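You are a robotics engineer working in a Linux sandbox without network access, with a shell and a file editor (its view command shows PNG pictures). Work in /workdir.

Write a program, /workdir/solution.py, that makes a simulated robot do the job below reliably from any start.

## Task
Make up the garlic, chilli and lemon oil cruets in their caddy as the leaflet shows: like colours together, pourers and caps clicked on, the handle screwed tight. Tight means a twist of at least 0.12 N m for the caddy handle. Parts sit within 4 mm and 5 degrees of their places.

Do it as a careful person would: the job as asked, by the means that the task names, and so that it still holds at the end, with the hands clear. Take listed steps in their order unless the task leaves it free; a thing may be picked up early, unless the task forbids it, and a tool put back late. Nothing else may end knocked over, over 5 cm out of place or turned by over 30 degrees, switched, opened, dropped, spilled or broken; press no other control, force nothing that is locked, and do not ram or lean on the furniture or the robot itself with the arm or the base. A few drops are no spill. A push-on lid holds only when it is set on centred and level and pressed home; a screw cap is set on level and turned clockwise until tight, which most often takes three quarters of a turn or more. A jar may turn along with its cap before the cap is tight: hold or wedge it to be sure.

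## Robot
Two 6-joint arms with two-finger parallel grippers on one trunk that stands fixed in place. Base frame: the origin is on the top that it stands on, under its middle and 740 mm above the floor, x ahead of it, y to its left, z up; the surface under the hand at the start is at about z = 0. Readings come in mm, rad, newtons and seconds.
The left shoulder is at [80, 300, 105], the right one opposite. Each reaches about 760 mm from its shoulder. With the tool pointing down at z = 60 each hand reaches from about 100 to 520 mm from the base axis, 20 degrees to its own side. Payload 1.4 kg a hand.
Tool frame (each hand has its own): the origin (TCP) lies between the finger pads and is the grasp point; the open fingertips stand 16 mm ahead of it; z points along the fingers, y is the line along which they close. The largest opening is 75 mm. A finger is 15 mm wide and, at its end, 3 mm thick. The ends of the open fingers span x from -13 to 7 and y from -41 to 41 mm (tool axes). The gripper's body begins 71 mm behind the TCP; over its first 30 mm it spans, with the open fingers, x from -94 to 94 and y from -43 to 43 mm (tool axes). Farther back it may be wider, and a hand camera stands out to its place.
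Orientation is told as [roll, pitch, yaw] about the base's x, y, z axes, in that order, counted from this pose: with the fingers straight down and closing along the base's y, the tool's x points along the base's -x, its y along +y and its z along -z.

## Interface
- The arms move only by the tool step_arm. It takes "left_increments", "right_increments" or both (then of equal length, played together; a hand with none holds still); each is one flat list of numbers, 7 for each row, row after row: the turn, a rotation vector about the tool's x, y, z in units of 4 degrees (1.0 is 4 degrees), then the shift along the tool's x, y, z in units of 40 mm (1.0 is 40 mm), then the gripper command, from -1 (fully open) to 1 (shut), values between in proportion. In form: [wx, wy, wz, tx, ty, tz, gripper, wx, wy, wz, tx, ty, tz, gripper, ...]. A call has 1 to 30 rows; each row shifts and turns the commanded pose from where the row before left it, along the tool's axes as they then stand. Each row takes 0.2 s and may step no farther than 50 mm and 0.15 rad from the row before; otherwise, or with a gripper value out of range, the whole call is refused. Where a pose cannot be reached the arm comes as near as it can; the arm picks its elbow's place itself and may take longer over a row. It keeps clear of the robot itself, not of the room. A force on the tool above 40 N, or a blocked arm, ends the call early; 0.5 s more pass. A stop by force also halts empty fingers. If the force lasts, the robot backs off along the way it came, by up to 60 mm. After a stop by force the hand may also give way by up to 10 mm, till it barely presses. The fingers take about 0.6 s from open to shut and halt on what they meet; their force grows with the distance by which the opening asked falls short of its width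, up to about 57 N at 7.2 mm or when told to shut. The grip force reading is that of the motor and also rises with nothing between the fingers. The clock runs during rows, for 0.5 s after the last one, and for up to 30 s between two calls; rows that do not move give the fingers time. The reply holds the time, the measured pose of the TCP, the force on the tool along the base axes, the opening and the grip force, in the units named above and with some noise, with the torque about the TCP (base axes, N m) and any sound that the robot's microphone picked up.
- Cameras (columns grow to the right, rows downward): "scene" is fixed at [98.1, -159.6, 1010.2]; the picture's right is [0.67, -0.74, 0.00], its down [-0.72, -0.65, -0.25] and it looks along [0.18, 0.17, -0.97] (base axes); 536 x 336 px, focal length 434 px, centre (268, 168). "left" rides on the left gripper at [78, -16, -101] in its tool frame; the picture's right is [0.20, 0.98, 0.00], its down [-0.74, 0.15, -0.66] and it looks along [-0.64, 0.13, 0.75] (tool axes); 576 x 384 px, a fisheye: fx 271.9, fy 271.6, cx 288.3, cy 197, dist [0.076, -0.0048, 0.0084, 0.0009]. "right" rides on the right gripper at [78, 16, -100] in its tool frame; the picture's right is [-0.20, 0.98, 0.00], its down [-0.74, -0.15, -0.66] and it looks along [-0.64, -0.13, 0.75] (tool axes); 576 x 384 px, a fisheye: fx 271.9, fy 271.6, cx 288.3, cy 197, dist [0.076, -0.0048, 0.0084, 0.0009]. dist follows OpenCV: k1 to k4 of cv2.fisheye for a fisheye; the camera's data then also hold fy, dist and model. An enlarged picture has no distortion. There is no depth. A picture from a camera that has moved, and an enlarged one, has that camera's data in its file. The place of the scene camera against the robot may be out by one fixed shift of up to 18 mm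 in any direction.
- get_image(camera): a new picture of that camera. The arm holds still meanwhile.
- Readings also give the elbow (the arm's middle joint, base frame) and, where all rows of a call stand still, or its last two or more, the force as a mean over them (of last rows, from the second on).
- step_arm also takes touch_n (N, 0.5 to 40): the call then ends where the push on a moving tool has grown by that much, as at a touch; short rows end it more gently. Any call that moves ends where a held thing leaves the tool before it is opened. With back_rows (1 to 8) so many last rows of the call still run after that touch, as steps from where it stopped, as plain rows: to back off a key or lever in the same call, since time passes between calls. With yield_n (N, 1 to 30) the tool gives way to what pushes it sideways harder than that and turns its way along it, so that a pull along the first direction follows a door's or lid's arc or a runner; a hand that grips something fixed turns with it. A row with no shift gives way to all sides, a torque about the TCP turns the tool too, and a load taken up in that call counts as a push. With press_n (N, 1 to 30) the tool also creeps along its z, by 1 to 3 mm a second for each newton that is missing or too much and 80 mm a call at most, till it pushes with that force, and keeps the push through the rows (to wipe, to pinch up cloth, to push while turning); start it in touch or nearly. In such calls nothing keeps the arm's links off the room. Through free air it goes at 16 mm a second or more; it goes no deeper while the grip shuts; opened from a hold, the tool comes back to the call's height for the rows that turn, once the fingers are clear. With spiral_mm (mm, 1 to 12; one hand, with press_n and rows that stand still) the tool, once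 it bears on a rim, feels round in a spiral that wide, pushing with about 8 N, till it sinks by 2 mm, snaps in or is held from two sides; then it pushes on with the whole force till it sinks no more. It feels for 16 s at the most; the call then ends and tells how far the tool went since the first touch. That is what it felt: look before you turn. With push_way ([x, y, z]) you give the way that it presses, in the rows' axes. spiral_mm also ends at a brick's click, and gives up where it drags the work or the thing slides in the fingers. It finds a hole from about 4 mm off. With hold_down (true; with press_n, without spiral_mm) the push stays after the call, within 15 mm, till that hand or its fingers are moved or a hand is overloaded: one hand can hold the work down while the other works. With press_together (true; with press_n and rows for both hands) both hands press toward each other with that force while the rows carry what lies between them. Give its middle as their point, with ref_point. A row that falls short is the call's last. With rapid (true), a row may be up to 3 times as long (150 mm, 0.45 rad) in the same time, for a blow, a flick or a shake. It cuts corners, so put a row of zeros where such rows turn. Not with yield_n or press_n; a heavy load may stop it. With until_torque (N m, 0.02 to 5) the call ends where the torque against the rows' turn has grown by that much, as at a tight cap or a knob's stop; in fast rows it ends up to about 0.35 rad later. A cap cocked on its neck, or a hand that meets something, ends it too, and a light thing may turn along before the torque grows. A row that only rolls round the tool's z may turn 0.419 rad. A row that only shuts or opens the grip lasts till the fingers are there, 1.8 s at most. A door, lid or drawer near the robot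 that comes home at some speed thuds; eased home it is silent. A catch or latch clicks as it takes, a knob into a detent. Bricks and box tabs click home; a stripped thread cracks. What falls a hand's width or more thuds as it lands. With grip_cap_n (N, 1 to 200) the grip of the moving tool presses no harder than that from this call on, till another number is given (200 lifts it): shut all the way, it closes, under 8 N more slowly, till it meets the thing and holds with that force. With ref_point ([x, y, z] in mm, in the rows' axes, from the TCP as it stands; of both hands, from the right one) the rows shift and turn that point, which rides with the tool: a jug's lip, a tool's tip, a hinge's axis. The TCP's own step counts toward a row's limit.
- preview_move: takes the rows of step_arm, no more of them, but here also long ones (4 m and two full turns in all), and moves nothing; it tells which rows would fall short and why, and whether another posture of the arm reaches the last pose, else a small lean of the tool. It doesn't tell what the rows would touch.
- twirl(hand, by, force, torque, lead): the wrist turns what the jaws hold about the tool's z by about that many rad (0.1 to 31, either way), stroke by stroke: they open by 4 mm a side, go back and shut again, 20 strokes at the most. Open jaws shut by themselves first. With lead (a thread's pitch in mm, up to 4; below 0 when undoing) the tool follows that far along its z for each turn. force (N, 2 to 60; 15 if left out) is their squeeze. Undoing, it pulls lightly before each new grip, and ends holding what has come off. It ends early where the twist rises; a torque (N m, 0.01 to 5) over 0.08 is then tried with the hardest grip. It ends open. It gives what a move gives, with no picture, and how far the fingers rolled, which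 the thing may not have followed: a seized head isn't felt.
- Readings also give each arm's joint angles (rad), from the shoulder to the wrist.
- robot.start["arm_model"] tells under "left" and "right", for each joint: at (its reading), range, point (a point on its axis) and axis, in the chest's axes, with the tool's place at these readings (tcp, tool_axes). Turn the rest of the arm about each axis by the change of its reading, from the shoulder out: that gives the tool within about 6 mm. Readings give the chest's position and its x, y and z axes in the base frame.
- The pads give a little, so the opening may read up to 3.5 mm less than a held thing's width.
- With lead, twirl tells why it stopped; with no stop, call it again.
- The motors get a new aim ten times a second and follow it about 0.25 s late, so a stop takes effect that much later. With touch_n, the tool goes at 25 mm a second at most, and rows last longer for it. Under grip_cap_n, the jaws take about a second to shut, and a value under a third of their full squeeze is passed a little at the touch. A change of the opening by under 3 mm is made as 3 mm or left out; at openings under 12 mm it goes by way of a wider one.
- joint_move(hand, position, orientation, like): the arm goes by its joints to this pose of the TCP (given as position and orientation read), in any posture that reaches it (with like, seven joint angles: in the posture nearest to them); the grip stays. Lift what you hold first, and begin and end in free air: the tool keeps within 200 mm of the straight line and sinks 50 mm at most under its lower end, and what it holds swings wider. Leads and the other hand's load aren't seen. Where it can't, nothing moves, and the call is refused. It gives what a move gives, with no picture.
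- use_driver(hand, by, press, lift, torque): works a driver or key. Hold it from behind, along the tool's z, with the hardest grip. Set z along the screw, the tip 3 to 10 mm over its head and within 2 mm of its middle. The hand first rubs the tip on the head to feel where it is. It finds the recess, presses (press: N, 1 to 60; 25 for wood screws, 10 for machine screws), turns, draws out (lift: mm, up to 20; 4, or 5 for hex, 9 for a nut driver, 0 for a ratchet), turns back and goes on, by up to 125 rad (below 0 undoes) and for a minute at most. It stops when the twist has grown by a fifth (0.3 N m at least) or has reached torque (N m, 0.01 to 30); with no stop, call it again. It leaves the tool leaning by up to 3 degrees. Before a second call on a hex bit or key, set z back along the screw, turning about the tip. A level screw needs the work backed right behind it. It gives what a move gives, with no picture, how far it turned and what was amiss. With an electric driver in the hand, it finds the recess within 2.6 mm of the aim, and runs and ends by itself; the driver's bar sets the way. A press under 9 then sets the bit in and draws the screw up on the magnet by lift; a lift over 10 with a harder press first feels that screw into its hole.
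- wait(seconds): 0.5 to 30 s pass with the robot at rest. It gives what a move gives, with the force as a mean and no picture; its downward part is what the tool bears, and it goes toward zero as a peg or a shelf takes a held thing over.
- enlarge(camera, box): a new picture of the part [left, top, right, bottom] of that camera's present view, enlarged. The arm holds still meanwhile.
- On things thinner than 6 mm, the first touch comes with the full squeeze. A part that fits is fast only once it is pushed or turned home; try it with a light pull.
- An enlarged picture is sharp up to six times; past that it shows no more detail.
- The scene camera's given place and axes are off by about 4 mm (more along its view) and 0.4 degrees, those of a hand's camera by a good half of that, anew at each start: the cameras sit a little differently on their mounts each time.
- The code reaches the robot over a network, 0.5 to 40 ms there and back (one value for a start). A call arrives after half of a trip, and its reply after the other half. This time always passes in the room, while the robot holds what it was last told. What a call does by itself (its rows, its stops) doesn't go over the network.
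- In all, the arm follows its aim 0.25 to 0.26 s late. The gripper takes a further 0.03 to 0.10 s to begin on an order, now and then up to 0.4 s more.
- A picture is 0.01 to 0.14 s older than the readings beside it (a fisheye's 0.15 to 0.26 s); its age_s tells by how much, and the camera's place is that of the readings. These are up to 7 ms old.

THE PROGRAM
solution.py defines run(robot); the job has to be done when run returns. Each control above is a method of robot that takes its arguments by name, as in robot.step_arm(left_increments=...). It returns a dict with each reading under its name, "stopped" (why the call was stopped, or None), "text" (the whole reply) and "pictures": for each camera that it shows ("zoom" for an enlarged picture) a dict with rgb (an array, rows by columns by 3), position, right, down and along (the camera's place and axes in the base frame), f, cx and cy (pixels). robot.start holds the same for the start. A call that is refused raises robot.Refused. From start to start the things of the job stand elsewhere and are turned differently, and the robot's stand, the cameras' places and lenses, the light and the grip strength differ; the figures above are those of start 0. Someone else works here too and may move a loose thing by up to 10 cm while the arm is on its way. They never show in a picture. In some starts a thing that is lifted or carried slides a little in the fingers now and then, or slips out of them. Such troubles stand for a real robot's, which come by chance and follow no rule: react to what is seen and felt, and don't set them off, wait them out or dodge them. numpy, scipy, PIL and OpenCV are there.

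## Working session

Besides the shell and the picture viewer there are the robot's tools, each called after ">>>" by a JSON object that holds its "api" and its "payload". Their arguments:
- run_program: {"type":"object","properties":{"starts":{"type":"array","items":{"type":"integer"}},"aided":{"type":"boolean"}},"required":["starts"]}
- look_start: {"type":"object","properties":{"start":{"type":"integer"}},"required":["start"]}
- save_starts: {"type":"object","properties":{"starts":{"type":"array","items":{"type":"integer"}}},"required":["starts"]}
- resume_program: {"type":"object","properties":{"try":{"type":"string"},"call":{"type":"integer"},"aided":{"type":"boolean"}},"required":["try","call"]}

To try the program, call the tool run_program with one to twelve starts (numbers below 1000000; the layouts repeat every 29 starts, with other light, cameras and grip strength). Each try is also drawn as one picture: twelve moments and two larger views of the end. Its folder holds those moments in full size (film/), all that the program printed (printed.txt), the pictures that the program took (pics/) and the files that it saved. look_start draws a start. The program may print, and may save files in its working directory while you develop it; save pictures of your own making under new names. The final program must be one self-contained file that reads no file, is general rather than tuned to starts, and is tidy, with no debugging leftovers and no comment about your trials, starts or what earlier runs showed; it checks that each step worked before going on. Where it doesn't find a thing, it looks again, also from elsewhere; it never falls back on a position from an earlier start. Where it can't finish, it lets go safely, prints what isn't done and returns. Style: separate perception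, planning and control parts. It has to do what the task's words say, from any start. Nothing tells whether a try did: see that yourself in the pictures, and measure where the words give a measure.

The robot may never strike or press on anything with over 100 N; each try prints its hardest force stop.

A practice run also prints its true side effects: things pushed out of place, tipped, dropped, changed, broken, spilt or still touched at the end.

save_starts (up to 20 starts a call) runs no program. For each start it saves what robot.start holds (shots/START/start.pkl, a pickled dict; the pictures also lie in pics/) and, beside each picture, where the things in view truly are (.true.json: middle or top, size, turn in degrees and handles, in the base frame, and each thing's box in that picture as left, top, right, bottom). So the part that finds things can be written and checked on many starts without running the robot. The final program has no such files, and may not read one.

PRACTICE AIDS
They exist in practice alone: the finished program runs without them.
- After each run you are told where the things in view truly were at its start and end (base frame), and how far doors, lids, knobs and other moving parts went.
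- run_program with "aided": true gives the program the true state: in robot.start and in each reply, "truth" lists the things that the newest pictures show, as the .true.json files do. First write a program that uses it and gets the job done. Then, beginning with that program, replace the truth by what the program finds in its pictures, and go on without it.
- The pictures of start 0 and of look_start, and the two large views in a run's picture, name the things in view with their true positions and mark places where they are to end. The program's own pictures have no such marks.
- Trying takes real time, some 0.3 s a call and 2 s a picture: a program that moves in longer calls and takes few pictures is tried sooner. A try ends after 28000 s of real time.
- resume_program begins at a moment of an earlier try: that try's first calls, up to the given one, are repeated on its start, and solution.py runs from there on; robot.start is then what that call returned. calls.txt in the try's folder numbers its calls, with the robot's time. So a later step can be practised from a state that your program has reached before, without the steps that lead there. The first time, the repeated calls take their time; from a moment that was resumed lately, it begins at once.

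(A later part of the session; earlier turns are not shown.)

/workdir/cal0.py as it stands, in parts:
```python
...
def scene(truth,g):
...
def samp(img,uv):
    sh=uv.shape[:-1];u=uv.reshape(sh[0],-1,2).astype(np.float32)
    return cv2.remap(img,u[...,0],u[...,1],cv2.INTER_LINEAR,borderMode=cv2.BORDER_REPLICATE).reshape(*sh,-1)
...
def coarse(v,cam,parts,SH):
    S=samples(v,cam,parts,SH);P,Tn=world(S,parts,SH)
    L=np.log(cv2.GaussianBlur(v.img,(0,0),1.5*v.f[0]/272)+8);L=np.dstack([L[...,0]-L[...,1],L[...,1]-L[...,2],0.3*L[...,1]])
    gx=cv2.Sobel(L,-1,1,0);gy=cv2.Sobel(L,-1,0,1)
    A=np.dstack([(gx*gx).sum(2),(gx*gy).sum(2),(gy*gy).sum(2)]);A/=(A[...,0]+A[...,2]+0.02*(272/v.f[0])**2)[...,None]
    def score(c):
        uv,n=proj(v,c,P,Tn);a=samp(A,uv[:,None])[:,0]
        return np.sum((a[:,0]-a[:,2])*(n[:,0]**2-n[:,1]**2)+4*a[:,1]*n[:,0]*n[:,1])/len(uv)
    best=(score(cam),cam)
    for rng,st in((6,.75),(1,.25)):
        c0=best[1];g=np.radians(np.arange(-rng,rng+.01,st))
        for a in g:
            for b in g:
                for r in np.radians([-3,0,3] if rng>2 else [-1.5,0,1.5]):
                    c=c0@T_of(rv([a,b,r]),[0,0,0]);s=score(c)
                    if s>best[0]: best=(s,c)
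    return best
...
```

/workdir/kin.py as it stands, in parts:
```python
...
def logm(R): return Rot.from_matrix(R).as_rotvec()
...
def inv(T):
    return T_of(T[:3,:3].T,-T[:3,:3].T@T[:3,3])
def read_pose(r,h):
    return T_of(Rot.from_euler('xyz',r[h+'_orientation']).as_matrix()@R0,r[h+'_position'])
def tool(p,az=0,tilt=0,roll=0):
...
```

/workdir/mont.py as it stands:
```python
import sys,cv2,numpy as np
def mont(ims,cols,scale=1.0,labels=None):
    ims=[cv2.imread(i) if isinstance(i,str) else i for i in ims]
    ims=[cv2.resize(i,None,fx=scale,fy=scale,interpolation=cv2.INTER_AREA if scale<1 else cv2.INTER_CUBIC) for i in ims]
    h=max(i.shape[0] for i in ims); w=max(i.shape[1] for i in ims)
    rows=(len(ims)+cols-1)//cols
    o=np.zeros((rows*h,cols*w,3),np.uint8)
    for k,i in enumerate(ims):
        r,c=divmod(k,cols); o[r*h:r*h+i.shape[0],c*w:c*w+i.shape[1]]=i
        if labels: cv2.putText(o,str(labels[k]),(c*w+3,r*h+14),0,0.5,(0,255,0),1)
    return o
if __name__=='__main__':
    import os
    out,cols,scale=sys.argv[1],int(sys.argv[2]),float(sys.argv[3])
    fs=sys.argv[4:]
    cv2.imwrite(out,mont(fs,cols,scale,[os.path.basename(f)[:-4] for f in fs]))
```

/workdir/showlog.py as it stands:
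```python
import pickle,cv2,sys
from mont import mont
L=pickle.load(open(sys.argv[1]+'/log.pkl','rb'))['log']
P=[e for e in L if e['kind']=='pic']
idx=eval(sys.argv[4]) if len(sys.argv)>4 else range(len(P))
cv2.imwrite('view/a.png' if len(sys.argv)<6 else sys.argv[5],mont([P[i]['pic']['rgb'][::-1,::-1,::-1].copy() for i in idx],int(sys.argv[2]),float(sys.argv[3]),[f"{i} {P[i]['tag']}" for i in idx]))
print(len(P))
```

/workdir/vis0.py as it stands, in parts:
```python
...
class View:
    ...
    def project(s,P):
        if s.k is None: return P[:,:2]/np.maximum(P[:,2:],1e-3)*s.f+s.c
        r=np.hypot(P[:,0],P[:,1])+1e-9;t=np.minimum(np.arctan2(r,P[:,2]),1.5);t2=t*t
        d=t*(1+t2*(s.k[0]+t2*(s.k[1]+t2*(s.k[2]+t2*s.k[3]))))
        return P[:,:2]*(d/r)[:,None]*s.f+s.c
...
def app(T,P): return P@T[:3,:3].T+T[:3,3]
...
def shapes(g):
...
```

View /workdir/view/a.png

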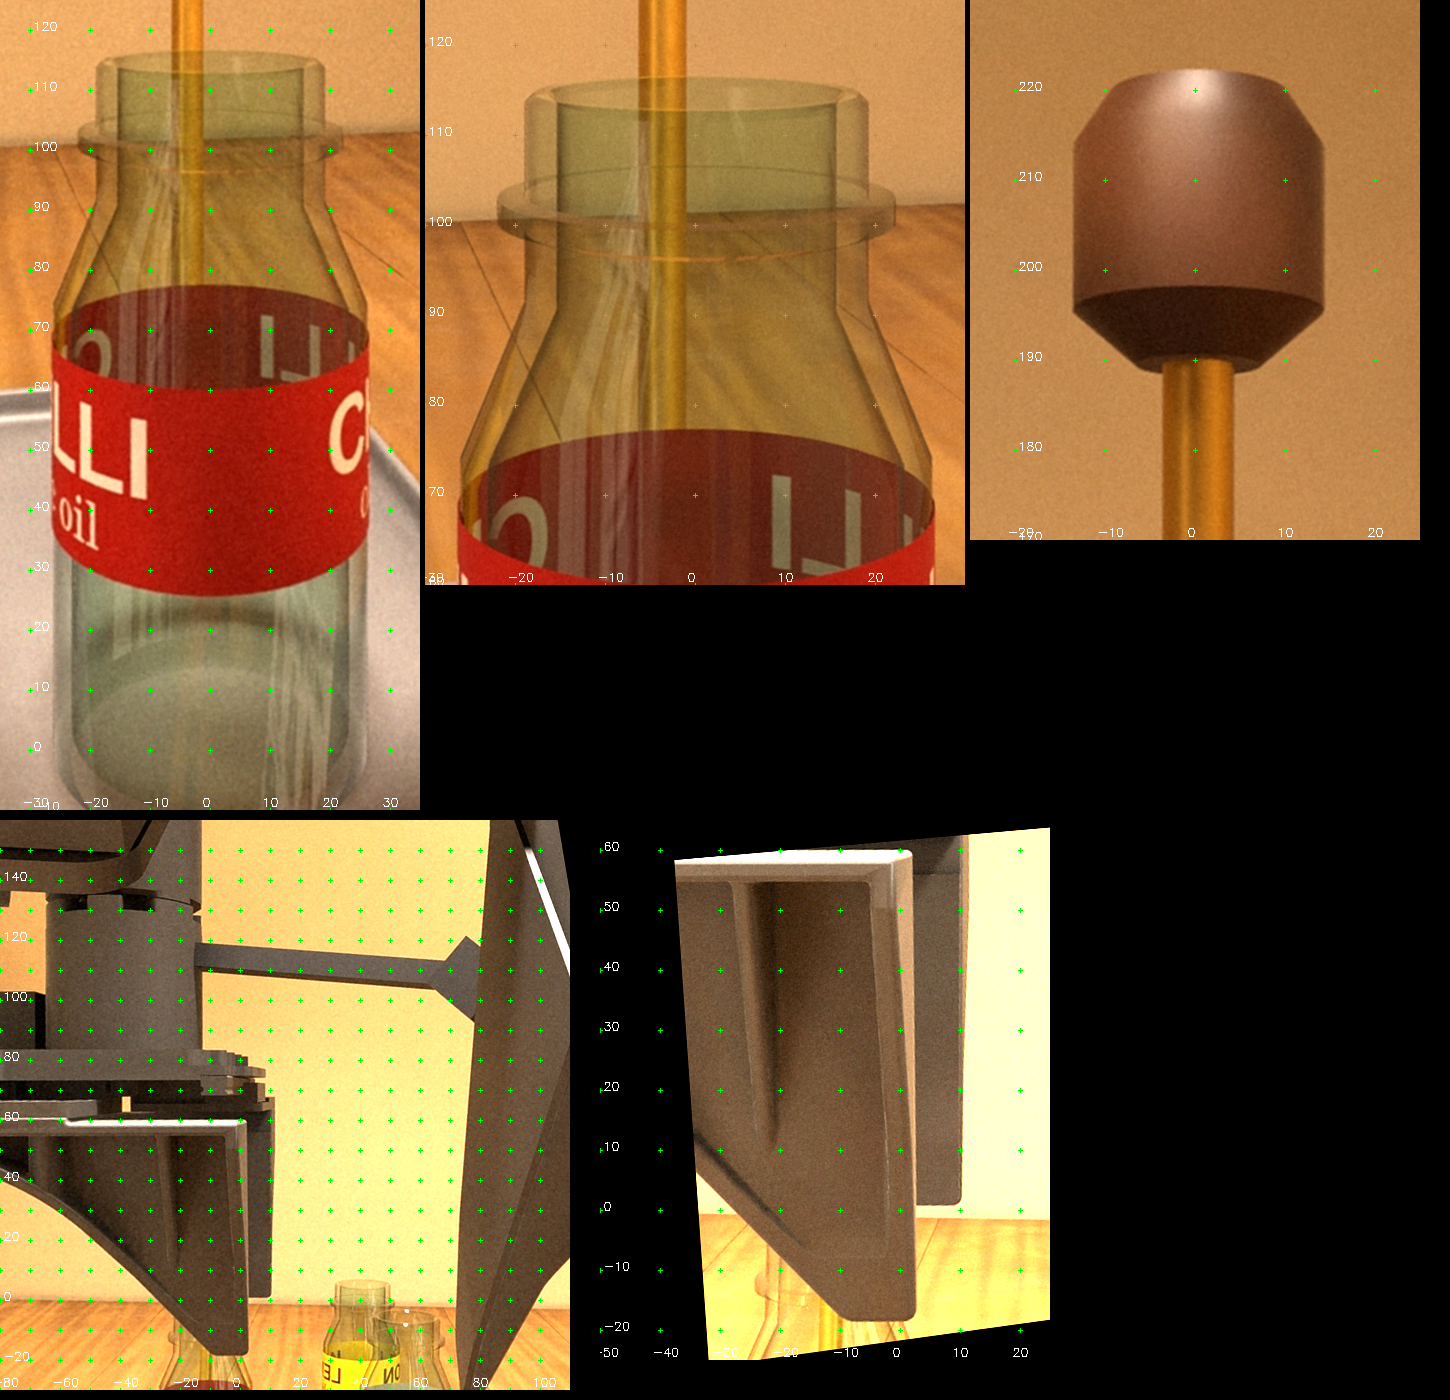

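```bash
cd /workdir
cat > colstat.py <<'E'
from cal0 import *
g,_=pickle.load(open('cal1.pkl','rb'));SH=shapes(g)
def chroma(c):
    L=np.log(np.asarray(c,float)+6);return np.stack([L[...,0]-L[...,1],L[...,1]-L[...,2],L[...,1]],-1)
R={}
for st in range(0,29):
    S=pickle.load(open(f'shots/{st}/start.pkl','rb'));truth=json.load(open(f'shots/{st}/pics/000_scene.true.json'))['things'];parts=scene(truth,g)
    for cam in('left','right'):
        v=View(S['pictures'][cam]);s,c=coarse(v,v.pose,parts,SH)
        C=chroma(v.img);top=C[10:190,20:-20].reshape(-1,3);m=(top[:,0]>.15)&(top[:,1]>.3);wood=np.median(top[m],0)
        line=f'{st} {cam} {s:.2f} wood {wood}'
        if s>.55:
          for sh,col,T in parts:
            if sh in('ring','infuser','pourer','label'):
                prof=SH[sh][0];a=np.linspace(0,6.28,40)
                rz={'ring':(29,30),'infuser':(8,99),'pourer':(16,31),'label':(26.2,67)}[sh]
                Pw=app(T,np.c_[rz[0]*np.cos(a),rz[0]*np.sin(a),0*a+rz[1]])
                if sh=='label': Pw=Pw[((c[:3,3]-Pw)[:,:2]*(Pw-T[:3,3])[:,:2]).sum(1)>1200]
                uv=v.project(app(inv(c),Pw));ok=(uv[:,0]>3)&(uv[:,0]<572)&(uv[:,1]>3)&(uv[:,1]<135)
                if ok.sum()>8: R.setdefault((sh,col),[]).append(np.median(samp(C,uv[ok][:,None])[:,0],0)-wood)
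        R.setdefault('wood',[]).append(wood)
for k,x in R.items(): x=np.array(x);print(k,len(x),'p5',np.percentile(x,5,0),'med',np.median(x,0),'p95',np.percentile(x,95,0))
E
python3 colstat.py
```

```text
Traceback (most recent call last):
  File "/workdir/colstat.py", line 9, in <module>
    v=View(S['pictures'][cam]);s,c=coarse(v,v.pose,parts,SH)
                                   ~~~~~~^^^^^^^^^^^^^^^^^^^
  File "/workdir/cal0.py", line 66, in coarse
    best=(score(cam),cam)
          ~~~~~^^^^^
  File "/workdir/cal0.py", line 64, in score
    uv,n=proj(v,c,P,Tn);a=samp(A,uv[:,None])[:,0]
                          ~~~~^^^^^^^^^^^^^^
  File "/workdir/cal0.py", line 46, in samp
    sh=uv.shape[:-1];u=uv.reshape(sh[0],-1,2).astype(np.float32)
                       ~~~~~~~~~~^^^^^^^^^^^^
ValueError: cannot reshape array of size 0 into shape (0,newaxis,2)
```

>>> {"api": "save_starts", "payload": {"starts": [29,30,31,32,33,34,35,36,37,38,39,40,41,42,43,44,45,46,47,48]}}

```text
shots/29: start.pkl, pics/000_scene.true.json, pics/000_right.true.json, pics/000_left.true.json
shots/30: start.pkl, pics/000_scene.true.json, pics/000_right.true.json, pics/000_left.true.json
shots/31: start.pkl, pics/000_scene.true.json, pics/000_right.true.json, pics/000_left.true.json
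shots/32: start.pkl, pics/000_scene.true.json, pics/000_right.true.json, pics/000_left.true.json
shots/33: start.pkl, pics/000_scene.true.json, pics/000_right.true.json, pics/000_left.true.json
shots/34: start.pkl, pics/000_scene.true.json, pics/000_right.true.json, pics/000_left.true.json
shots/35: start.pkl, pics/000_scene.true.json, pics/000_right.true.json, pics/000_left.true.json
shots/36: start.pkl, pics/000_scene.true.json, pics/000_right.true.json, pics/000_left.true.json
shots/37: start.pkl, pics/000_scene.true.json, pics/000_right.true.json, pics/000_left.true.json
shots/38: start.pkl, pics/000_scene.true.json, pics/000_right.true.json, pics/000_left.true.json
shots/39: start.pkl, pics/000_scene.true.json, pics/000_right.true.json, pics/000_left.true.json
shots/40: start.pkl, pics/000_scene.true.json, pics/000_right.true.json, pics/000_left.true.json
shots/41: start.pkl, pics/000_scene.true.json, pics/000_right.true.json, pics/000_left.true.json
shots/42: start.pkl, pics/000_scene.true.json, pics/000_right.true.json, pics/000_left.true.json
shots/43: start.pkl, pics/000_scene.true.json, pics/000_right.true.json, pics/000_left.true.json
shots/44: start.pkl, pics/000_scene.true.json, pics/000_right.true.json, pics/000_left.true.json
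shots/45: start.pkl, pics/000_scene.true.json, pics/000_right.true.json, pics/000_left.true.json
shots/46: start.pkl, pics/000_scene.true.json, pics/000_right.true.json, pics/000_left.true.json
shots/47: start.pkl, pics/000_scene.true.json, pics/000_right.true.json, pics/000_left.true.json
shots/48: start.pkl, pics/000_scene.true.json, pics/000_right.true.json, pics/000_left.true.json
```

>>> {"api": "save_starts", "payload": {"starts": [49,50,51,52,53,54,55,56,57,58,59,60,61,62,63,64,65,66,67,68]}}

```text
shots/49: start.pkl, pics/000_scene.true.json, pics/000_right.true.json, pics/000_left.true.json
shots/50: start.pkl, pics/000_scene.true.json, pics/000_right.true.json, pics/000_left.true.json
shots/51: start.pkl, pics/000_scene.true.json, pics/000_right.true.json, pics/000_left.true.json
shots/52: start.pkl, pics/000_scene.true.json, pics/000_right.true.json, pics/000_left.true.json
shots/53: start.pkl, pics/000_scene.true.json, pics/000_right.true.json, pics/000_left.true.json
shots/54: start.pkl, pics/000_scene.true.json, pics/000_right.true.json, pics/000_left.true.json
shots/55: start.pkl, pics/000_scene.true.json, pics/000_right.true.json, pics/000_left.true.json
shots/56: start.pkl, pics/000_scene.true.json, pics/000_right.true.json, pics/000_left.true.json
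shots/57: start.pkl, pics/000_scene.true.json, pics/000_right.true.json, pics/000_left.true.json
shots/58: start.pkl, pics/000_scene.true.json, pics/000_right.true.json, pics/000_left.true.json
shots/59: start.pkl, pics/000_scene.true.json, pics/000_right.true.json, pics/000_left.true.json
shots/60: start.pkl, pics/000_scene.true.json, pics/000_right.true.json, pics/000_left.true.json
shots/61: start.pkl, pics/000_scene.true.json, pics/000_right.true.json, pics/000_left.true.json
shots/62: start.pkl, pics/000_scene.true.json, pics/000_right.true.json, pics/000_left.true.json
shots/63: start.pkl, pics/000_scene.true.json, pics/000_right.true.json, pics/000_left.true.json
shots/64: start.pkl, pics/000_scene.true.json, pics/000_right.true.json, pics/000_left.true.json
shots/65: start.pkl, pics/000_scene.true.json, pics/000_right.true.json, pics/000_left.true.json
shots/66: start.pkl, pics/000_scene.true.json, pics/000_right.true.json, pics/000_left.true.json
shots/67: start.pkl, pics/000_scene.true.json, pics/000_right.true.json, pics/000_left.true.json
shots/68: start.pkl, pics/000_scene.true.json, pics/000_right.true.json, pics/000_left.true.json
```

```bash
cd /workdir; sed -i "s/^    S=samples(v,cam,parts,SH);P,Tn=world(S,parts,SH)\n    L=np.log/XX/" cal0.py; python3 - <<'E'
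s=open('/workdir/cal0.py').read()
s=s.replace("    L=np.log(cv2.Gauss","    if len(S)<20: return 0,cam\n    L=np.log(cv2.Gauss")
open('/workdir/cal0.py','w').write(s)
E
python3 colstat.py; python3 - <<'E'
import json,pickle,numpy as np
from vis0 import *
for s in list(range(29,45)):
    a={t['name']:t for t in json.load(open(f'shots/{s}/pics/000_scene.true.json'))['things']}
    b={t['name']:t for t in json.load(open(f'shots/{s-29}/pics/000_scene.true.json'))['things']}
    print(s,max(np.abs(np.array(a[k]['centre'])-b[k]['centre']).max() for k in a if k in b),end='; ')
for h in('left','right'):
    M=[];F=[]
    for s in range(69):
        S=pickle.load(open(f'shots/{s}/start.pkl','rb'));v=View(S['pictures'][h]);X=inv(read_pose(S,h))@v.pose;M.append(np.r_[X[:3,3],np.degrees(logm(X[:3,:3]))]);F.append(np.r_[v.f,v.c,v.k,S[h+'_width']])
    print('\n',h,np.mean(M,0).round(2),np.std(M,0).round(2),np.mean(F,0).round(3),np.std(F,0).round(3))
E
```

```text
('ring', 'r') 13 p5 [ 0.29 -0.42 -0.5 ] med [ 0.64 -0.3  -0.16] p95 [ 0.9  -0.21  0.28]
('ring', 'y') 12 p5 [-0.23  0.14  0.61] med [-0.19  0.37  0.81] p95 [-0.15  0.69  1.04]
('label', 'y') 11 p5 [-0.28 -0.19 -0.46] med [-0.03  1.02 -0.31] p95 [0.07 1.24 0.23]
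wood 58 p5 [0.31 0.53 4.18] med [0.36 0.59 4.4 ] p95 [0.42 0.67 4.7 ]
('infuser', 'w') 27 p5 [-0.39 -0.6   0.9 ] med [-0.35 -0.53  1.13] p95 [-0.3  -0.47  1.25]
('infuser', 'y') 18 p5 [-0.35  0.2   0.86] med [-0.25  0.59  1.01] p95 [-0.2   0.95  1.12]
('pourer', 'w') 5 p5 [-0.35 -0.55  0.83] med [-0.33 -0.51  1.07] p95 [-0.3  -0.46  1.14]
('ring', 'w') 14 p5 [-0.35 -0.53  0.76] med [-0.3  -0.48  1.02] p95 [-0.24 -0.36  1.25]
('infuser', 'r') 3 p5 [ 1.04 -0.28 -0.67] med [ 1.06 -0.2  -0.44] p95 [ 1.07 -0.2  -0.44]
('pourer', 'r') 4 p5 [ 0.16 -0.51  0.12] med [ 0.26 -0.48  0.31] p95 [ 0.48 -0.46  0.35]
29 0.0; 30 0.0; 31 0.0; 32 0.0; 33 0.0; 34 0.0; 35 0.0; 36 0.0; 37 1.0; 38 0.0; 39 0.0; 40 0.0; 41 0.0; 42 0.0; 43 0.0; 44 0.0; 
 left [  78.05  -16.27 -101.    -34.36  -27.95   74.7 ] [0.75 0.68 0.17 0.07 0.07 0.06] [ 2.7190e+02  2.7160e+02  2.8780e+02  1.9650e+02  7.6000e-02 -5.0000e-03
  8.0000e-03  1.0000e-03  7.5004e+01] [0.    0.    0.    0.    0.    0.    0.    0.    0.073]

 right [  78.11   16.14 -100.87  -29.5   -36.24   96.81] [0.45 0.45 0.18 0.07 0.08 0.06] [ 2.7190e+02  2.7160e+02  2.8780e+02  1.9650e+02  7.6000e-02 -5.0000e-03
  8.0000e-03  1.0000e-03  7.5004e+01] [0.    0.    0.    0.    0.    0.    0.    0.    0.073]
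```

```bash
cd /workdir; mkdir -p src; df -h . | tail -1; cat > src/a_model.py <<'E'
"""Makes up three oil cruets in their caddy, in the order of the leaflet.

The program has five parts: models of the robot and of the parts, perception,
planning, control, and the job itself. Lengths are in mm, angles in rad, and a
pose is a 4 x 4 matrix in the base frame unless its name says otherwise.
"""
import itertools
import math
from collections import namedtuple

import cv2
import numpy as np
from scipy.spatial import ConvexHull

# ======================================================================
# Models: geometry
# ======================================================================

DEG = math.pi / 180
UP = np.array([0.0, 0.0, 1.0])
TOOL_DOWN = np.diag([-1.0, 1.0, -1.0])


def norm(v):
    return float(np.linalg.norm(v))


def unit(v):
    return v / (np.linalg.norm(v, axis=-1, keepdims=True) + 1e-12)


def ramp(x, low, high):
    return np.clip((x - low) / (high - low), 0, 1)


def wrap(angle):
    return (angle + math.pi) % (2 * math.pi) - math.pi


def level(heading):
    """The level unit vector with this heading."""
    return np.array([math.cos(heading), math.sin(heading), 0.0])


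def heading_of(v):
    return math.atan2(v[1], v[0])


def rot(vector):
    return cv2.Rodrigues(np.array(vector, float))[0]


def rot_vector(matrix):
    skew = (matrix - matrix.T)[[2, 0, 1], [1, 2, 0]] / 2
    cos = (np.trace(matrix) - 1) / 2
    if cos < -0.9:
        return cv2.Rodrigues(np.ascontiguousarray(matrix))[0].ravel()
    return unit(skew) * math.atan2(norm(skew), cos)


def rot_onto(a, b):
    """The least rotation that takes direction a to direction b."""
    axis = np.cross(a, b)
    if norm(axis) < 1e-9:
        axis = np.cross(a, [0.6, 0.8, 0.0])
    return rot(unit(axis) * math.atan2(norm(np.cross(a, b)), np.dot(a, b)))


def pose(position=(0, 0, 0), rotation=None):
    out = np.eye(4)
    out[:3, 3] = position
    if rotation is not None:
        out[:3, :3] = rotation
    return out


def inverse(p):
    return pose(-p[:3, :3].T @ p[:3, 3], p[:3, :3].T)


def apply(p, points):
    return np.asarray(points, float) @ p[:3, :3].T + p[:3, 3]


def shifted(p, shift):
    return pose(p[:3, 3] + shift, p[:3, :3])


def turned(p, vector, about):
    """The pose p turned by a rotation vector about a point."""
    r = rot(vector)
    return pose(about - r @ about, r) @ p


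def motion(twist):
    """The small motion with this shift (first three) and turn (last three)."""
    return pose(twist[:3], rot(twist[3:]))


def twist_of(p):
    return np.r_[p[:3, 3], rot_vector(p[:3, :3])]


def adjoint(p):
    """Takes twists from the frame p to the frame that p is given in."""
    out = np.zeros((6, 6))
    out[:3, :3] = out[3:, 3:] = p[:3, :3]
    out[:3, 3:] = np.cross(p[:3, 3], p[:3, :3].T).T
    return out


def lean_of(p):
    """How far the z axis of a pose is from upright."""
    return math.acos(np.clip(p[2, 2], -1, 1))


def tool_rotation(heading, tilt):
    """Fingers down with the camera behind, then tilted forward to the heading."""
    return rot(UP * heading) @ rot([0, -tilt, 0]) @ TOOL_DOWN


# ======================================================================
# Models: the robot
# ======================================================================

SIDES = ("left", "right")
MOVING_JOINTS = [0, 1, 3, 4, 5, 6]
MAX_OPENING = 75.0
FINGERTIP = 16.0

# The two edges of a finger that its camera sees against the background, from
# the tip back: x, distance outward from the pad's face, z (tool axes).
FINGER_BACK = np.array([(-5.5, 0, 16), (-21, 0, 0), (-41, 0, -20), (-72, 0, -40)])
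FINGER_FRONT = np.array([(6.5, 3, 16), (6.5, 7, -4), (6.5, 15, -24), (6.5, 25, -48)])


class Kinematics:
    """An arm as its motors reckon it: a base turn, three pitch joints, a side tilt, a roll."""

    SHOULDER_OUT, UPPER_ARM, FOREARM, WRIST_DROP = 20.0, 264.0, np.array([245.0, 0, 60.0]), 74.0
    WRIST_IN_TOOL = np.array([-44.0, 0.0, -166.3])
    LINK_KG = (1.2, 0.9, 0.6, 1.0)

    def __init__(self, start, side):
        model = start["arm_model"][side]
        self.limits = np.array(model["range"])[MOVING_JOINTS]
        self.base = np.array([*model["point"][0][:2], start["chest position"][2]])
        self.hand = math.copysign(1, model["axis"][0][2])

    def chain(self, q):
        """The tool's pose, a point on each joint's axis, and these axes."""
        frame = rot(UP * self.hand * q[0])
        across = frame[:, 1]
        shoulder = self.base + self.SHOULDER_OUT * frame[:, 0]
        elbow = shoulder + frame @ rot([0, q[1], 0]) @ (self.UPPER_ARM * UP)
        pitch = elbow + frame @ rot([0, q[1] + q[2] - math.pi / 2, 0]) @ self.FOREARM
        frame = frame @ rot([0, q[1] + q[2] + q[3] - math.pi, 0])
        wrist = pitch - self.WRIST_DROP * frame[:, 2]
        side_axis = -self.hand * frame[:, 0]
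        frame = rot(side_axis * (q[4] - math.pi / 2)) @ frame
        roll_axis = -self.hand * frame[:, 2]
        frame = rot(roll_axis * q[5]) @ frame @ TOOL_DOWN
        tool = pose(wrist - frame @ self.WRIST_IN_TOOL, frame)
        points = np.array([self.base, shoulder, elbow, pitch, wrist, wrist])
        axes = np.array([self.hand * UP, across, across, across, side_axis, roll_axis])
        return tool, points, axes

    def solve(self, tool):
        """Joint angles for a tool pose, whatever their limits; None beyond the arm's length."""
        wrist = apply(tool, self.WRIST_IN_TOOL) - self.base
        turn = heading_of(wrist)
        m = rot(-UP * turn) @ tool[:3, :3] @ TOOL_DOWN
        pitch = math.atan2(m[0, 2], m[2, 2])
        out = math.hypot(*wrist[:2]) - self.SHOULDER_OUT + self.WRIST_DROP * math.sin(pitch)
        high = wrist[2] + self.WRIST_DROP * math.cos(pitch)
        span, upper, fore = math.hypot(out, high), self.UPPER_ARM, norm(self.FOREARM)
        bend = (span ** 2 - upper ** 2 - fore ** 2) / (2 * upper * fore)
        if abs(bend) >= 1:
            return None
        bend = math.acos(bend)
        shoulder = math.atan2(out, high) - math.atan2(
            fore * math.sin(bend), upper + fore * math.cos(bend))
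        elbow = bend + math.atan2(self.FOREARM[2], self.FOREARM[0])
        return np.array([self.hand * turn, shoulder, elbow, pitch + math.pi - shoulder - elbow,
                         math.pi / 2 + self.hand * math.asin(np.clip(m[1, 2], -1, 1)),
                         -self.hand * math.atan2(m[1, 0], m[1, 1])])

    def joint_twists(self, q):
        """The twist (base frame) that each joint gives the tool, as columns."""
        _, points, axes = self.chain(q)
        return np.vstack([np.cross(points, axes).T, axes.T])

    def weight_torques(self, q):
        """Roughly what the arm's own weight loads each joint with, in N m."""
        tool, points, axes = self.chain(q)
        middles = [*(points[1:4] + points[2:5]) / 2, apply(tool, [-35, 0, -100])]
        torques = np.zeros(6)
        for middle, kg, joints in zip(middles, self.LINK_KG, (2, 3, 4, 6)):
            arm = middle - points[:joints]
            torques[:joints] += 0.00981 * kg * (
                arm[:, 0] * axes[:joints, 1] - arm[:, 1] * axes[:joints, 0])
        return torques


# ======================================================================
# Models: the parts
# ======================================================================

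PLAIN, WHITE, RED, YELLOW, OWN = range(5)
COLOURS = {WHITE: "white", RED: "red", YELLOW: "yellow"}
TRAY_FLOOR = 4.0
CADDY_FLOOR = 14.0
RING_SPREAD = 52.0
STUD_TOP = 26.0


class Lathe:
    """A surface of revolution about an upright axis.

    profile: (radius, height) corners, going outward, up, then inward.
    tint: its colour, one for all faces or one for each.
    creases: the corners that show as an edge even where both faces are seen.
    trust: how much its edges count in a fit.
    """

    def __init__(self, profile, tint=PLAIN, creases=(), trust=1.0, opaque=True, at=(0, 0, 0)):
        self.profile = np.array(profile, float)
        self.tints = np.broadcast_to(tint, len(profile) - 1)
        self.creases, self.trust, self.opaque = creases, trust, opaque
        self.at = np.array(at, float)


def ring_place(colour):
    """The middle of a ring's floor in the caddy's frame."""
    return RING_SPREAD * level(120 * DEG * (colour - WHITE)) + CADDY_FLOOR * UP


RING = [(29, 0), (31.5, 0), (31.5, 15.3), (30.8, 16), (27.5, 16), (26.8, 15.3), (26.8, 0), (29, 0)]
SHAPES = {
    "caddy": [
        Lathe([(0, 2), (88, 2), (88, 12), (86, 14), (0, 14)], trust=0.4),
        Lathe([(0, 14), (3, 14), (3, 25), (2, STUD_TOP), (0, STUD_TOP)]),
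        *[Lathe(RING, colour, at=ring_place(colour)) for colour in COLOURS]],
    "cruet": [
        Lathe([(26, 55), (26, 40), (26.2, 40), (26.2, 70), (26, 70), (26, 55)],
              (PLAIN, OWN, OWN, OWN, PLAIN), creases=(2, 3)),
        Lathe([(0, 0), (24, 0), (26, 2), (26, 39), (25.9, 39)], trust=0.3, opaque=False),
        Lathe([(26, 74), (19, 92), (19, 100), (22, 100), (22, 103), (19, 103), (19, 114),
               (18, 115), (0, 115)], trust=0.3, opaque=False)],
    "infuser": [
        Lathe([(0, 85), (18, 85), (18, 88), (12.5, 88), (12.5, 98), (11.5, 99), (0, 99)],
              OWN, creases=(2, 4)),
        Lathe([(0, 0), (14, 0), (14, 85), (0, 85)], trust=0.0)],
    "pourer": [
        Lathe([(0, 0), (23.5, 0), (23.5, 29), (21.5, 31), (0, 31)], OWN, creases=(2,)),
        Lathe([(7, 31), (7, 41.7), (4, 41.7), (4, 57), (3, 58), (0, 58)], trust=0.5)],
    "cap": [
        Lathe([(0, 19), (4.5, 19), (4.5, 0), (8, 0), (8, 19.2), (5.2, 22), (0, 22)], OWN)],
    "handle": [
        Lathe([(0, 0), (7, 0), (7, 20), (4, 24), (4, 190), (7, 190), (14, 196), (14, 214),
               (10, 220), (0, 220)])],
    "infuser stand": [
        Lathe([(0, 0), (20, 0), (20, 21.5), (16, 21.5), (16, 1), (0, 1)], creases=(2,))],
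    "handle stand": [
        Lathe([(0, 0), (13, 0), (13, 20), (8.5, 20), (8.5, 1), (0, 1)], creases=(2,))],
}

# The room that each kind of thing takes up, as cylinders: radius, foot, top.
BULK = {
    "caddy": [(88, 0, 14), (84, 14, 30)],
    "cruet": [(26, 0, 78), (22.5, 78, 115)],
    "infuser": [(14, 0, 85), (18, 85, 99)],
    "pourer": [(23.5, 0, 31), (7, 31, 58)],
    "cap": [(8, 0, 22)],
    "handle": [(7, 0, 24), (4, 24, 190), (14, 190, 220)],
    "infuser stand": [(20, 0, 21.5)],
    "handle stand": [(13, 0, 20)],
}


def height_of(kind):
    return BULK[kind][-1][2]
E
cat > src/b_see.py <<'E'


# ======================================================================
# Perception: pictures
# ======================================================================

WOOD_CHROMA = np.array([0.36, 0.59])


def sample(image, uv):
    """The image's values at these (column, row) places; uv has three axes."""
    uv = uv.astype(np.float32)
    values = cv2.remap(image, uv[..., 0], uv[..., 1], cv2.INTER_LINEAR,
                       borderMode=cv2.BORDER_REPLICATE)
    return values.reshape(*uv.shape[:2], -1)


def chroma(image):
    """Log red over green, log green over blue, and log brightness."""
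    log = np.log(image + 6)
    return np.dstack([log[..., 0] - log[..., 1], log[..., 1] - log[..., 2], log[..., 1]])


def wood_colour(rgb):
    """The chroma of the table top, which fills most of the upper half of a hand's view."""
    values = chroma(rgb[10:190, 20:-20].astype(np.float32)).reshape(-1, 3)
    near = np.linalg.norm(values[:, :2] - WOOD_CHROMA, axis=1) < 0.25
    return np.median(values[near], axis=0) if near.sum() > 2000 else np.r_[WOOD_CHROMA, 4.4]


class Picture:
    """One picture with its lens, and the maps of colour and edge direction drawn from it."""

    def __init__(self, data, wood):
        self.image = cv2.GaussianBlur(data["rgb"].astype(np.float32), (0, 0), 0.7)
        self.size = np.array(data["rgb"].shape[1::-1])
        self.focal = np.array([data["f"], data.get("fy", data["f"])])
        self.centre = np.array([data["cx"], data["cy"]]) - 0.5
        self.fisheye = np.array(data["dist"]) if data.get("model") == "fisheye" else None
        axes = np.array([data["right"], data["down"], data["along"]]).T
        self.given_pose = pose(data["position"], rot(cv2.Rodrigues(axes)[0]))
        self.wood = wood
        self._maps = {}

    def project(self, points):
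        """Pixels of points given in the camera's frame."""
        xy, z = points[..., :2], points[..., 2:]
        if self.fisheye is None:
            return xy / np.maximum(z, 1e-3) * self.focal + self.centre
        radius = np.hypot(xy[..., :1], xy[..., 1:]) + 1e-9
        angle = np.minimum(np.arctan2(radius, z), 1.5)
        bent = angle * np.polyval([*self.fisheye[::-1], 1], angle ** 2)
        return xy * (bent / radius) * self.focal + self.centre

    def pixel_rates(self, points):
        """How the pixel of each point moves with the point: n x 2 x 3."""
        steps = self.project(points[:, None] + 0.05 * np.eye(3)) - self.project(points)[:, None]
        return steps.transpose(0, 2, 1) / 0.05

    def holds(self, uv, margin=3):
        return np.all((uv > margin) & (uv < self.size - 1 - margin), axis=-1)

    def maps(self, blur):
        """Colour classes (plain, white, red, yellow) and edge direction at about this blur."""
        octave = max(0, round(2 * math.log2(blur / 0.7)))
        if octave not in self._maps:
            blur = 0.7 * 2 ** (octave / 2)
            values = chroma(cv2.GaussianBlur(self.image, (0, 0), 0.6 * blur))
            values -= (self.wood - np.r_[WOOD_CHROMA, 0]).astype(np.float32)
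            a, b, light = cv2.split(values)
            tints = np.dstack([np.zeros_like(a),
                               ramp(np.hypot(a, b), 0.52, 0.32) * ramp(light, -0.7, 0.9),
                               ramp(a - 1.3 * b, 0.12, 0.35), ramp(b - 2 * a, 0.15, 0.45)])
            values = cv2.GaussianBlur(values * np.float32([1, 0.7, 0.6]), (0, 0), 0.5 * blur)
            dx, dy = (cv2.Sobel(values, -1, *order) * (blur / 8) for order in ((1, 0), (0, 1)))
            xx, xy, yy = (cv2.GaussianBlur((p * q).sum(axis=2), (0, 0), 0.6 * blur)
                          for p, q in ((dx, dx), (dx, dy), (dy, dy)))
            ways = np.dstack([xx - yy, 2 * xy]) / (xx + yy + 0.025 ** 2)[..., None]
            self._maps[octave] = tints, ways
        return self._maps[octave]


# ======================================================================
# Perception: the outline that a thing should show
# ======================================================================

# Points on edges in a thing's frame, with the edge's direction, the way out of
# the thing (zero at a crease), the colour inside and the weight of each.
Outline = namedtuple("Outline", "points along outward tints trust")


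def subset(outline, chosen):
    return Outline(*(field[chosen] for field in outline))


def joined(outlines):
    return Outline(*(np.concatenate(fields) for fields in zip(*outlines)))


def lathe_outline(lathe, eye, spacing):
    """The rims and sides of a lathe as seen from eye, hidden or not."""
    eye = eye - lathe.at
    reach, bearing = math.hypot(*eye[:2]) + 1e-9, heading_of(eye)
    corners = lathe.profile
    runs = np.diff(corners, axis=0)
    normals = unit(runs[:, ::-1] * [1, -1])
    rows = [np.zeros((0, 9))]

    def add(angles, place, along, outward, tints):
        columns = np.broadcast_arrays(angles, *place, *along, *outward, tints)
        rows.append(np.column_stack(columns))

    for i in range(1, len(corners) - 1):
        radius, height = corners[i]
        count = max(12, int(2 * math.pi * radius / spacing))
        angles = np.arange(count) * 2 * math.pi / count
        before, after = (n[0] * (reach * np.cos(angles) - radius) + n[1] * (eye[2] - height) > 0
                         for n in normals[i - 1:i + 1])
        tints = np.where(before, lathe.tints[i - 1], lathe.tints[i])
        if runs[i - 1] @ normals[i] > 0:
            rim = before != after
            add(angles[rim], corners[i], (1, 0, 0), normals[i - 1] + normals[i], tints[rim])
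        if i in lathe.creases:
            add(angles[before & after], corners[i], (1, 0, 0), (0, 0), tints[before & after])
    for corner, run, normal, tint in zip(corners, runs, normals, lathe.tints):
        if normal[0] < 0.2 or norm(run) < 2.5:
            continue
        cos = (corner[0] - normal[1] * (eye[2] - corner[1]) / normal[0]) / reach
        if abs(cos) < 1:
            count = max(1, int(norm(run) / spacing))
            places = corner + (np.arange(count)[:, None] + 0.5) / count * run
            for angle in (-math.acos(cos), math.acos(cos)):
                add(angle, places.T, (0, *unit(run)), normal, tint)
    angle, radius, height, a_round, a_out, a_up, o_out, o_up, tints = np.vstack(rows).T
    out = np.column_stack([np.cos(angle + bearing), np.sin(angle + bearing), 0 * angle])

    def vectors(outward, upward):
        return out * outward[:, None] + UP * upward[:, None]

    return Outline(vectors(radius, height) + lathe.at,
                   vectors(a_out, a_up) + np.cross(UP, out) * a_round[:, None],
                   vectors(o_out, o_up), tints.astype(int), np.full(len(angle), lathe.trust))


def lathe_hides(lathe, eye, points, skin):
    """Which of the points lie behind the lathe by more than skin, seen from eye."""
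    rays = points - eye
    far = np.linalg.norm(rays, axis=1)[:, None]
    (x, y, z), (dx, dy, dz) = eye - lathe.at, (rays / far).T[:, :, None]
    (r0, z0), (r1, z1) = lathe.profile[:-1].T, lathe.profile[1:].T
    flat = z0 == z1
    slope = (r1 - r0) / np.where(flat, 1, z1 - z0)
    wide = r0 + slope * (z - z0)
    a = dx ** 2 + dy ** 2 - (slope * dz) ** 2 + 1e-12
    b = x * dx + y * dy - wide * slope * dz
    square = b ** 2 - a * (x ** 2 + y ** 2 - wide ** 2)
    t = (z0 - z) / (dz + 1e-12)
    across = np.hypot(x + t * dx, y + t * dy)
    hit = flat & (t > 0) & (t < far - skin) & ((across - r0) * (across - r1) < 0)
    for sign in (-1, 1):
        t = (sign * np.sqrt(np.abs(square)) - b) / a
        hit |= ((square > 0) & (t > 0) & (t < far - skin)
                & ((z + t * dz - z0) * (z + t * dz - z1) < 0))
    return hit.any(axis=1)


def block_hides(planes, eye, points, swell):
    """Which points lie behind a convex block, given by its faces and swollen by so much."""
    start = planes[:, :3] @ eye + planes[:, 3] - swell
    rate = (points - eye) @ planes[:, :3].T
    t = -start / (rate + 1e-12)
    enter = np.where(rate < 0, t, 0).max(axis=1)
    return enter < np.minimum(np.where(rate >= 0, t, 1).min(axis=1), 1)


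FINGER_BLOCK = ConvexHull(np.vstack([
    FINGER_BACK, FINGER_FRONT, [(6.5, 0, 16), (6.5, 0, -60), (6.5, 25, -60), (-85, 0, -60),
                                (-85, 25, -60)]])).equations
PALM_BLOCK = ConvexHull(list(itertools.product((-90, 12), (-64, 64), (-59, -82)))).equations


def gripper_hides(opening, eye, points):
    """Which points the gripper hides from its own camera; all in the tool's frame."""
    hidden = block_hides(PALM_BLOCK, eye, points, 1.0)
    for mirror in ([1, 1, 1], [1, -1, 1]):
        shift = np.array([0, opening / 2, 0])
        hidden |= block_hides(FINGER_BLOCK, eye * mirror - shift, points * mirror - shift, 0.6)
    return hidden


def finger_outline(opening, spacing):
    """The outline of both fingers in the tool's frame."""
    pieces = []
    for edge, outward in ((FINGER_BACK, (-1, -1, 1)), (FINGER_FRONT, (0, 1, 0))):
        for a, b in zip(edge[:-1], edge[1:]):
            count = int(norm(b - a) / spacing) + 1
            points = a + (np.arange(count)[:, None] + 0.5) / count * (b - a) + [0, opening / 2, 0]
            for mirror in ([1, 1, 1], [1, -1, 1]):
                along, out = (np.tile(unit(np.multiply(v, mirror)), (count, 1))
                              for v in (b - a, outward))
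                pieces.append(Outline(points * mirror, along, out,
                                      np.full(count, PLAIN), np.ones(count)))
    return joined(pieces)


# ======================================================================
# Perception: matching an outline to a picture
# ======================================================================

# A thing's pose in the camera's frame, what the picture tells about a twist of
# that pose (information matrix and vector), and how well the outline matched.
Fit = namedtuple("Fit", "pose information pull matched tinted count")


def edge_pixels(picture, seen_pose, outline):
    """Pixels of an outline, its outward normals there, and the pixels' rates of motion."""
    points = apply(seen_pose, outline.points)
    rates = picture.pixel_rates(points) @ seen_pose[:3, :3]
    along, outward = (np.einsum("nij,nj->ni", rates, v) for v in (outline.along, outline.outward))
    normals = unit(along[:, ::-1] * [1, -1])
    normals[(normals * outward).sum(axis=1) < 0] *= -1
    return picture.project(points), normals, rates


def pixels_per_mm(picture, seen_pose, outline):
    middle = apply(seen_pose, outline.points.mean(axis=0))
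    return norm(picture.pixel_rates(middle[None])) / math.sqrt(2)


def shift_scores(picture, seen_pose, outline, shifts, step):
    """How well the outline's edges and colours match after each shift (camera frame)."""
    scale = pixels_per_mm(picture, seen_pose, outline)
    tints, ways = picture.maps(max(1.0, 0.55 * step * scale))
    _, normals, _ = edge_pixels(picture, seen_pose, outline)
    uv = picture.project(apply(seen_pose, outline.points) + shifts[:, None])
    weights = outline.trust * picture.holds(uv)
    doubled = np.column_stack([normals[:, 0] ** 2 - normals[:, 1] ** 2, 2 * normals.prod(axis=1)])
    edges = ((sample(ways, uv) * doubled).sum(axis=2) * weights).sum(axis=1) / outline.trust.sum()
    tinted = np.flatnonzero(outline.tints)
    if len(tinted) < 4:
        return edges
    inset = normals[tinted] * max(1.5, 1.7 * scale) * outline.outward[tinted].any(axis=1)[:, None]
    inside, outside = (sample(tints, uv[:, tinted] + way)[:, np.arange(len(tinted)),
                                                          outline.tints[tinted]]
                       for way in (-inset, 2 * inset))
    colour = ((inside - 0.4 * outside) * weights[:, tinted]).mean(axis=1)
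    return 0.6 * edges + 0.5 * colour


def edge_candidates(picture, uv, normals, outline, reach, inset):
    """Edges along each normal: their distances, their merits, and the colour inside them."""
    offsets = np.arange(-reach - inset, reach + inset + 0.1, 0.5)
    places = uv[:, None] + offsets[:, None] * normals[:, None]
    beside = (normals[:, ::-1] * [1, -1])[:, None]
    values = sum(sample(picture.image, places + k * beside) for k in (-1.2, 0, 1.2)) / 3
    tint = sample(picture.maps(0.7)[0], places)[np.arange(len(uv)), :, outline.tints]
    pad = int(2 * inset)
    slope = np.linalg.norm(values[:, 2:] - values[:, :-2], axis=2)
    low, mid, high = (slope[:, pad - 1 + k:len(offsets) - pad - 1 + k] for k in (-1, 0, 1))
    distances = offsets[pad:-pad] + 0.25 * np.clip(
        (low - high) / (low - 2 * mid + high - 1e-9), -2, 2)
    merits = ((mid >= low) & (mid > high)) * mid ** 2 / (mid ** 2 + 7.0 ** 2)
    inside, outside = tint[:, :-2 * pad], tint[:, 2 * pad:]
    vivid = ((outline.tints > WHITE) & outline.outward.any(axis=1))[:, None]
    merits *= np.where(vivid, (0.15 + 0.85 * inside) * (1 - 0.6 * outside), 1)
    return distances, merits, inside


def fit_outline(picture, seen_pose, outline_at, spread, slack_mm, start):
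    """Draws an outline onto the picture's edges.

    outline_at gives the outline for a pose in the camera's frame, spread is the
    covariance of a twist of seen_pose, and the search begins at the pose start
    and looks slack_mm to either side of each edge. A seventh unknown takes up
    a swelling or shrinking of the whole outline by blur or glare.
    """
    prior = np.linalg.inv(np.block([[spread, np.zeros((6, 1))], [np.zeros(6), 0.25 ** 2]]))
    state = np.r_[twist_of(inverse(seen_pose) @ start), 0.0]
    for stage in (1.0, 0.6, 0.3):
        now = seen_pose @ motion(state[:6])
        outline = outline_at(now)
        if len(outline.points) < 12:
            return None
        scale = pixels_per_mm(picture, now, outline)
        fine = max(0.55, 0.22 * scale)
        reach = math.ceil(max(3 * fine, stage * slack_mm * scale))
        uv, normals, rates = edge_pixels(picture, now, outline)
        distances, merits, inside = edge_candidates(
            picture, uv, normals, outline, reach, max(2, round(0.8 * scale)))
        push = np.einsum("ni,nij->nj", normals, rates)
        jacobian = np.column_stack([push, np.cross(outline.points, push),
                                    outline.outward.any(axis=1)])
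        origin, rows = np.r_[state[:6], 0.0], np.arange(len(uv))
        for width in np.geomspace(max(0.6 * reach, fine), max(0.25 * reach, fine), 6):
            misses = distances - (jacobian @ (state - origin))[:, None]
            weights = merits / (1 + (misses / width) ** 2) ** 2
            best = weights.argmax(axis=1)
            weights = weights[rows, best] * outline.trust / fine ** 2
            information = jacobian.T @ (jacobian * weights[:, None])
            pull = jacobian.T @ (weights * distances[rows, best]) + information @ origin
            state = np.linalg.solve(information + prior, pull)
    near = np.abs(misses[rows, best]) < 1.6 * fine
    matched = np.average(near * ramp(merits[rows, best], 0.03, 0.2), weights=outline.trust)
    tinted = [inside[rows, best][outline.tints == colour].mean() / (0.5 if colour == WHITE else 1)
              for colour in COLOURS if (outline.tints == colour).sum() >= 4]
    swell = information[:6, 6] / (information[6, 6] + prior[6, 6])
    return Fit(seen_pose @ motion(state[:6]),
               information[:6, :6] - np.outer(swell, information[6, :6]),
               pull[:6] - swell * pull[6], matched, min(tinted, default=1.0), len(uv))
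E
cat > fingercal.py <<'E'
import pickle,sys
exec(open('src/a_model.py').read()+open('src/b_see.py').read())
from kin import read_pose
np.set_printoptions(precision=2,suppress=True,linewidth=200)
data=[]
for s in range(69):
    S=pickle.load(open(f'shots/{s}/start.pkl','rb'))
    for h in SIDES:
        p=S['pictures'][h];pic=Picture(p,wood_colour(p['rgb']));data.append([h,pic,None,S[h+'_width']])
        if s<3:
            K=Kinematics(S,h);T=read_pose(S,h);q=K.solve(T);print(q-np.array(S[h+'_joint angles'])[MOVING_JOINTS],np.abs(K.chain(q)[0]-T).max())
from scipy.spatial.transform import Rotation as Rot
NOM={'left':pose([78.05,-16.15,-100.95],rot(np.radians([-34.36,-27.95,74.7]))),'right':pose([78.05,16.15,-100.95],rot(np.radians([-29.5,-36.24,96.81])))}
import cv2
from mont import mont
ims=[]
for k in(0,1,2,3,4,5):
    h,pic,_,w=data[k];o=finger_outline(w,1);uv=pic.project(apply(inverse(NOM[h]),o.points))
    im=cv2.resize(np.clip(pic.image[...,::-1]*1.5,0,255).astype(np.uint8),None,fx=2,fy=2,interpolation=cv2.INTER_CUBIC)
    for p in (uv*2+.5).astype(int): im[p[1],p[0]]=(0,255,0)
    ims.append(im[240:680,150:1000])
cv2.imwrite('view/a.png',mont(ims,2,0.9))
E
python3 fingercal.py
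```

```text
/dev/vda        252G  1.8G   80G   3% /
[ 0.  0. -0.  0. -0.  0.] 2.842170943040401e-14
[-0. -0. -0.  0. -0.  0.] 5.684341886080802e-14
[-0.  0. -0.  0. -0. -0.] 1.1368683772161603e-13
[ 0.  0. -0.  0. -0.  0.] 5.684341886080802e-14
[-0.  0. -0.  0.  0.  0.] 5.684341886080802e-14
[-0. -0. -0. -0. -0.  0.] 1.1368683772161603e-13
```

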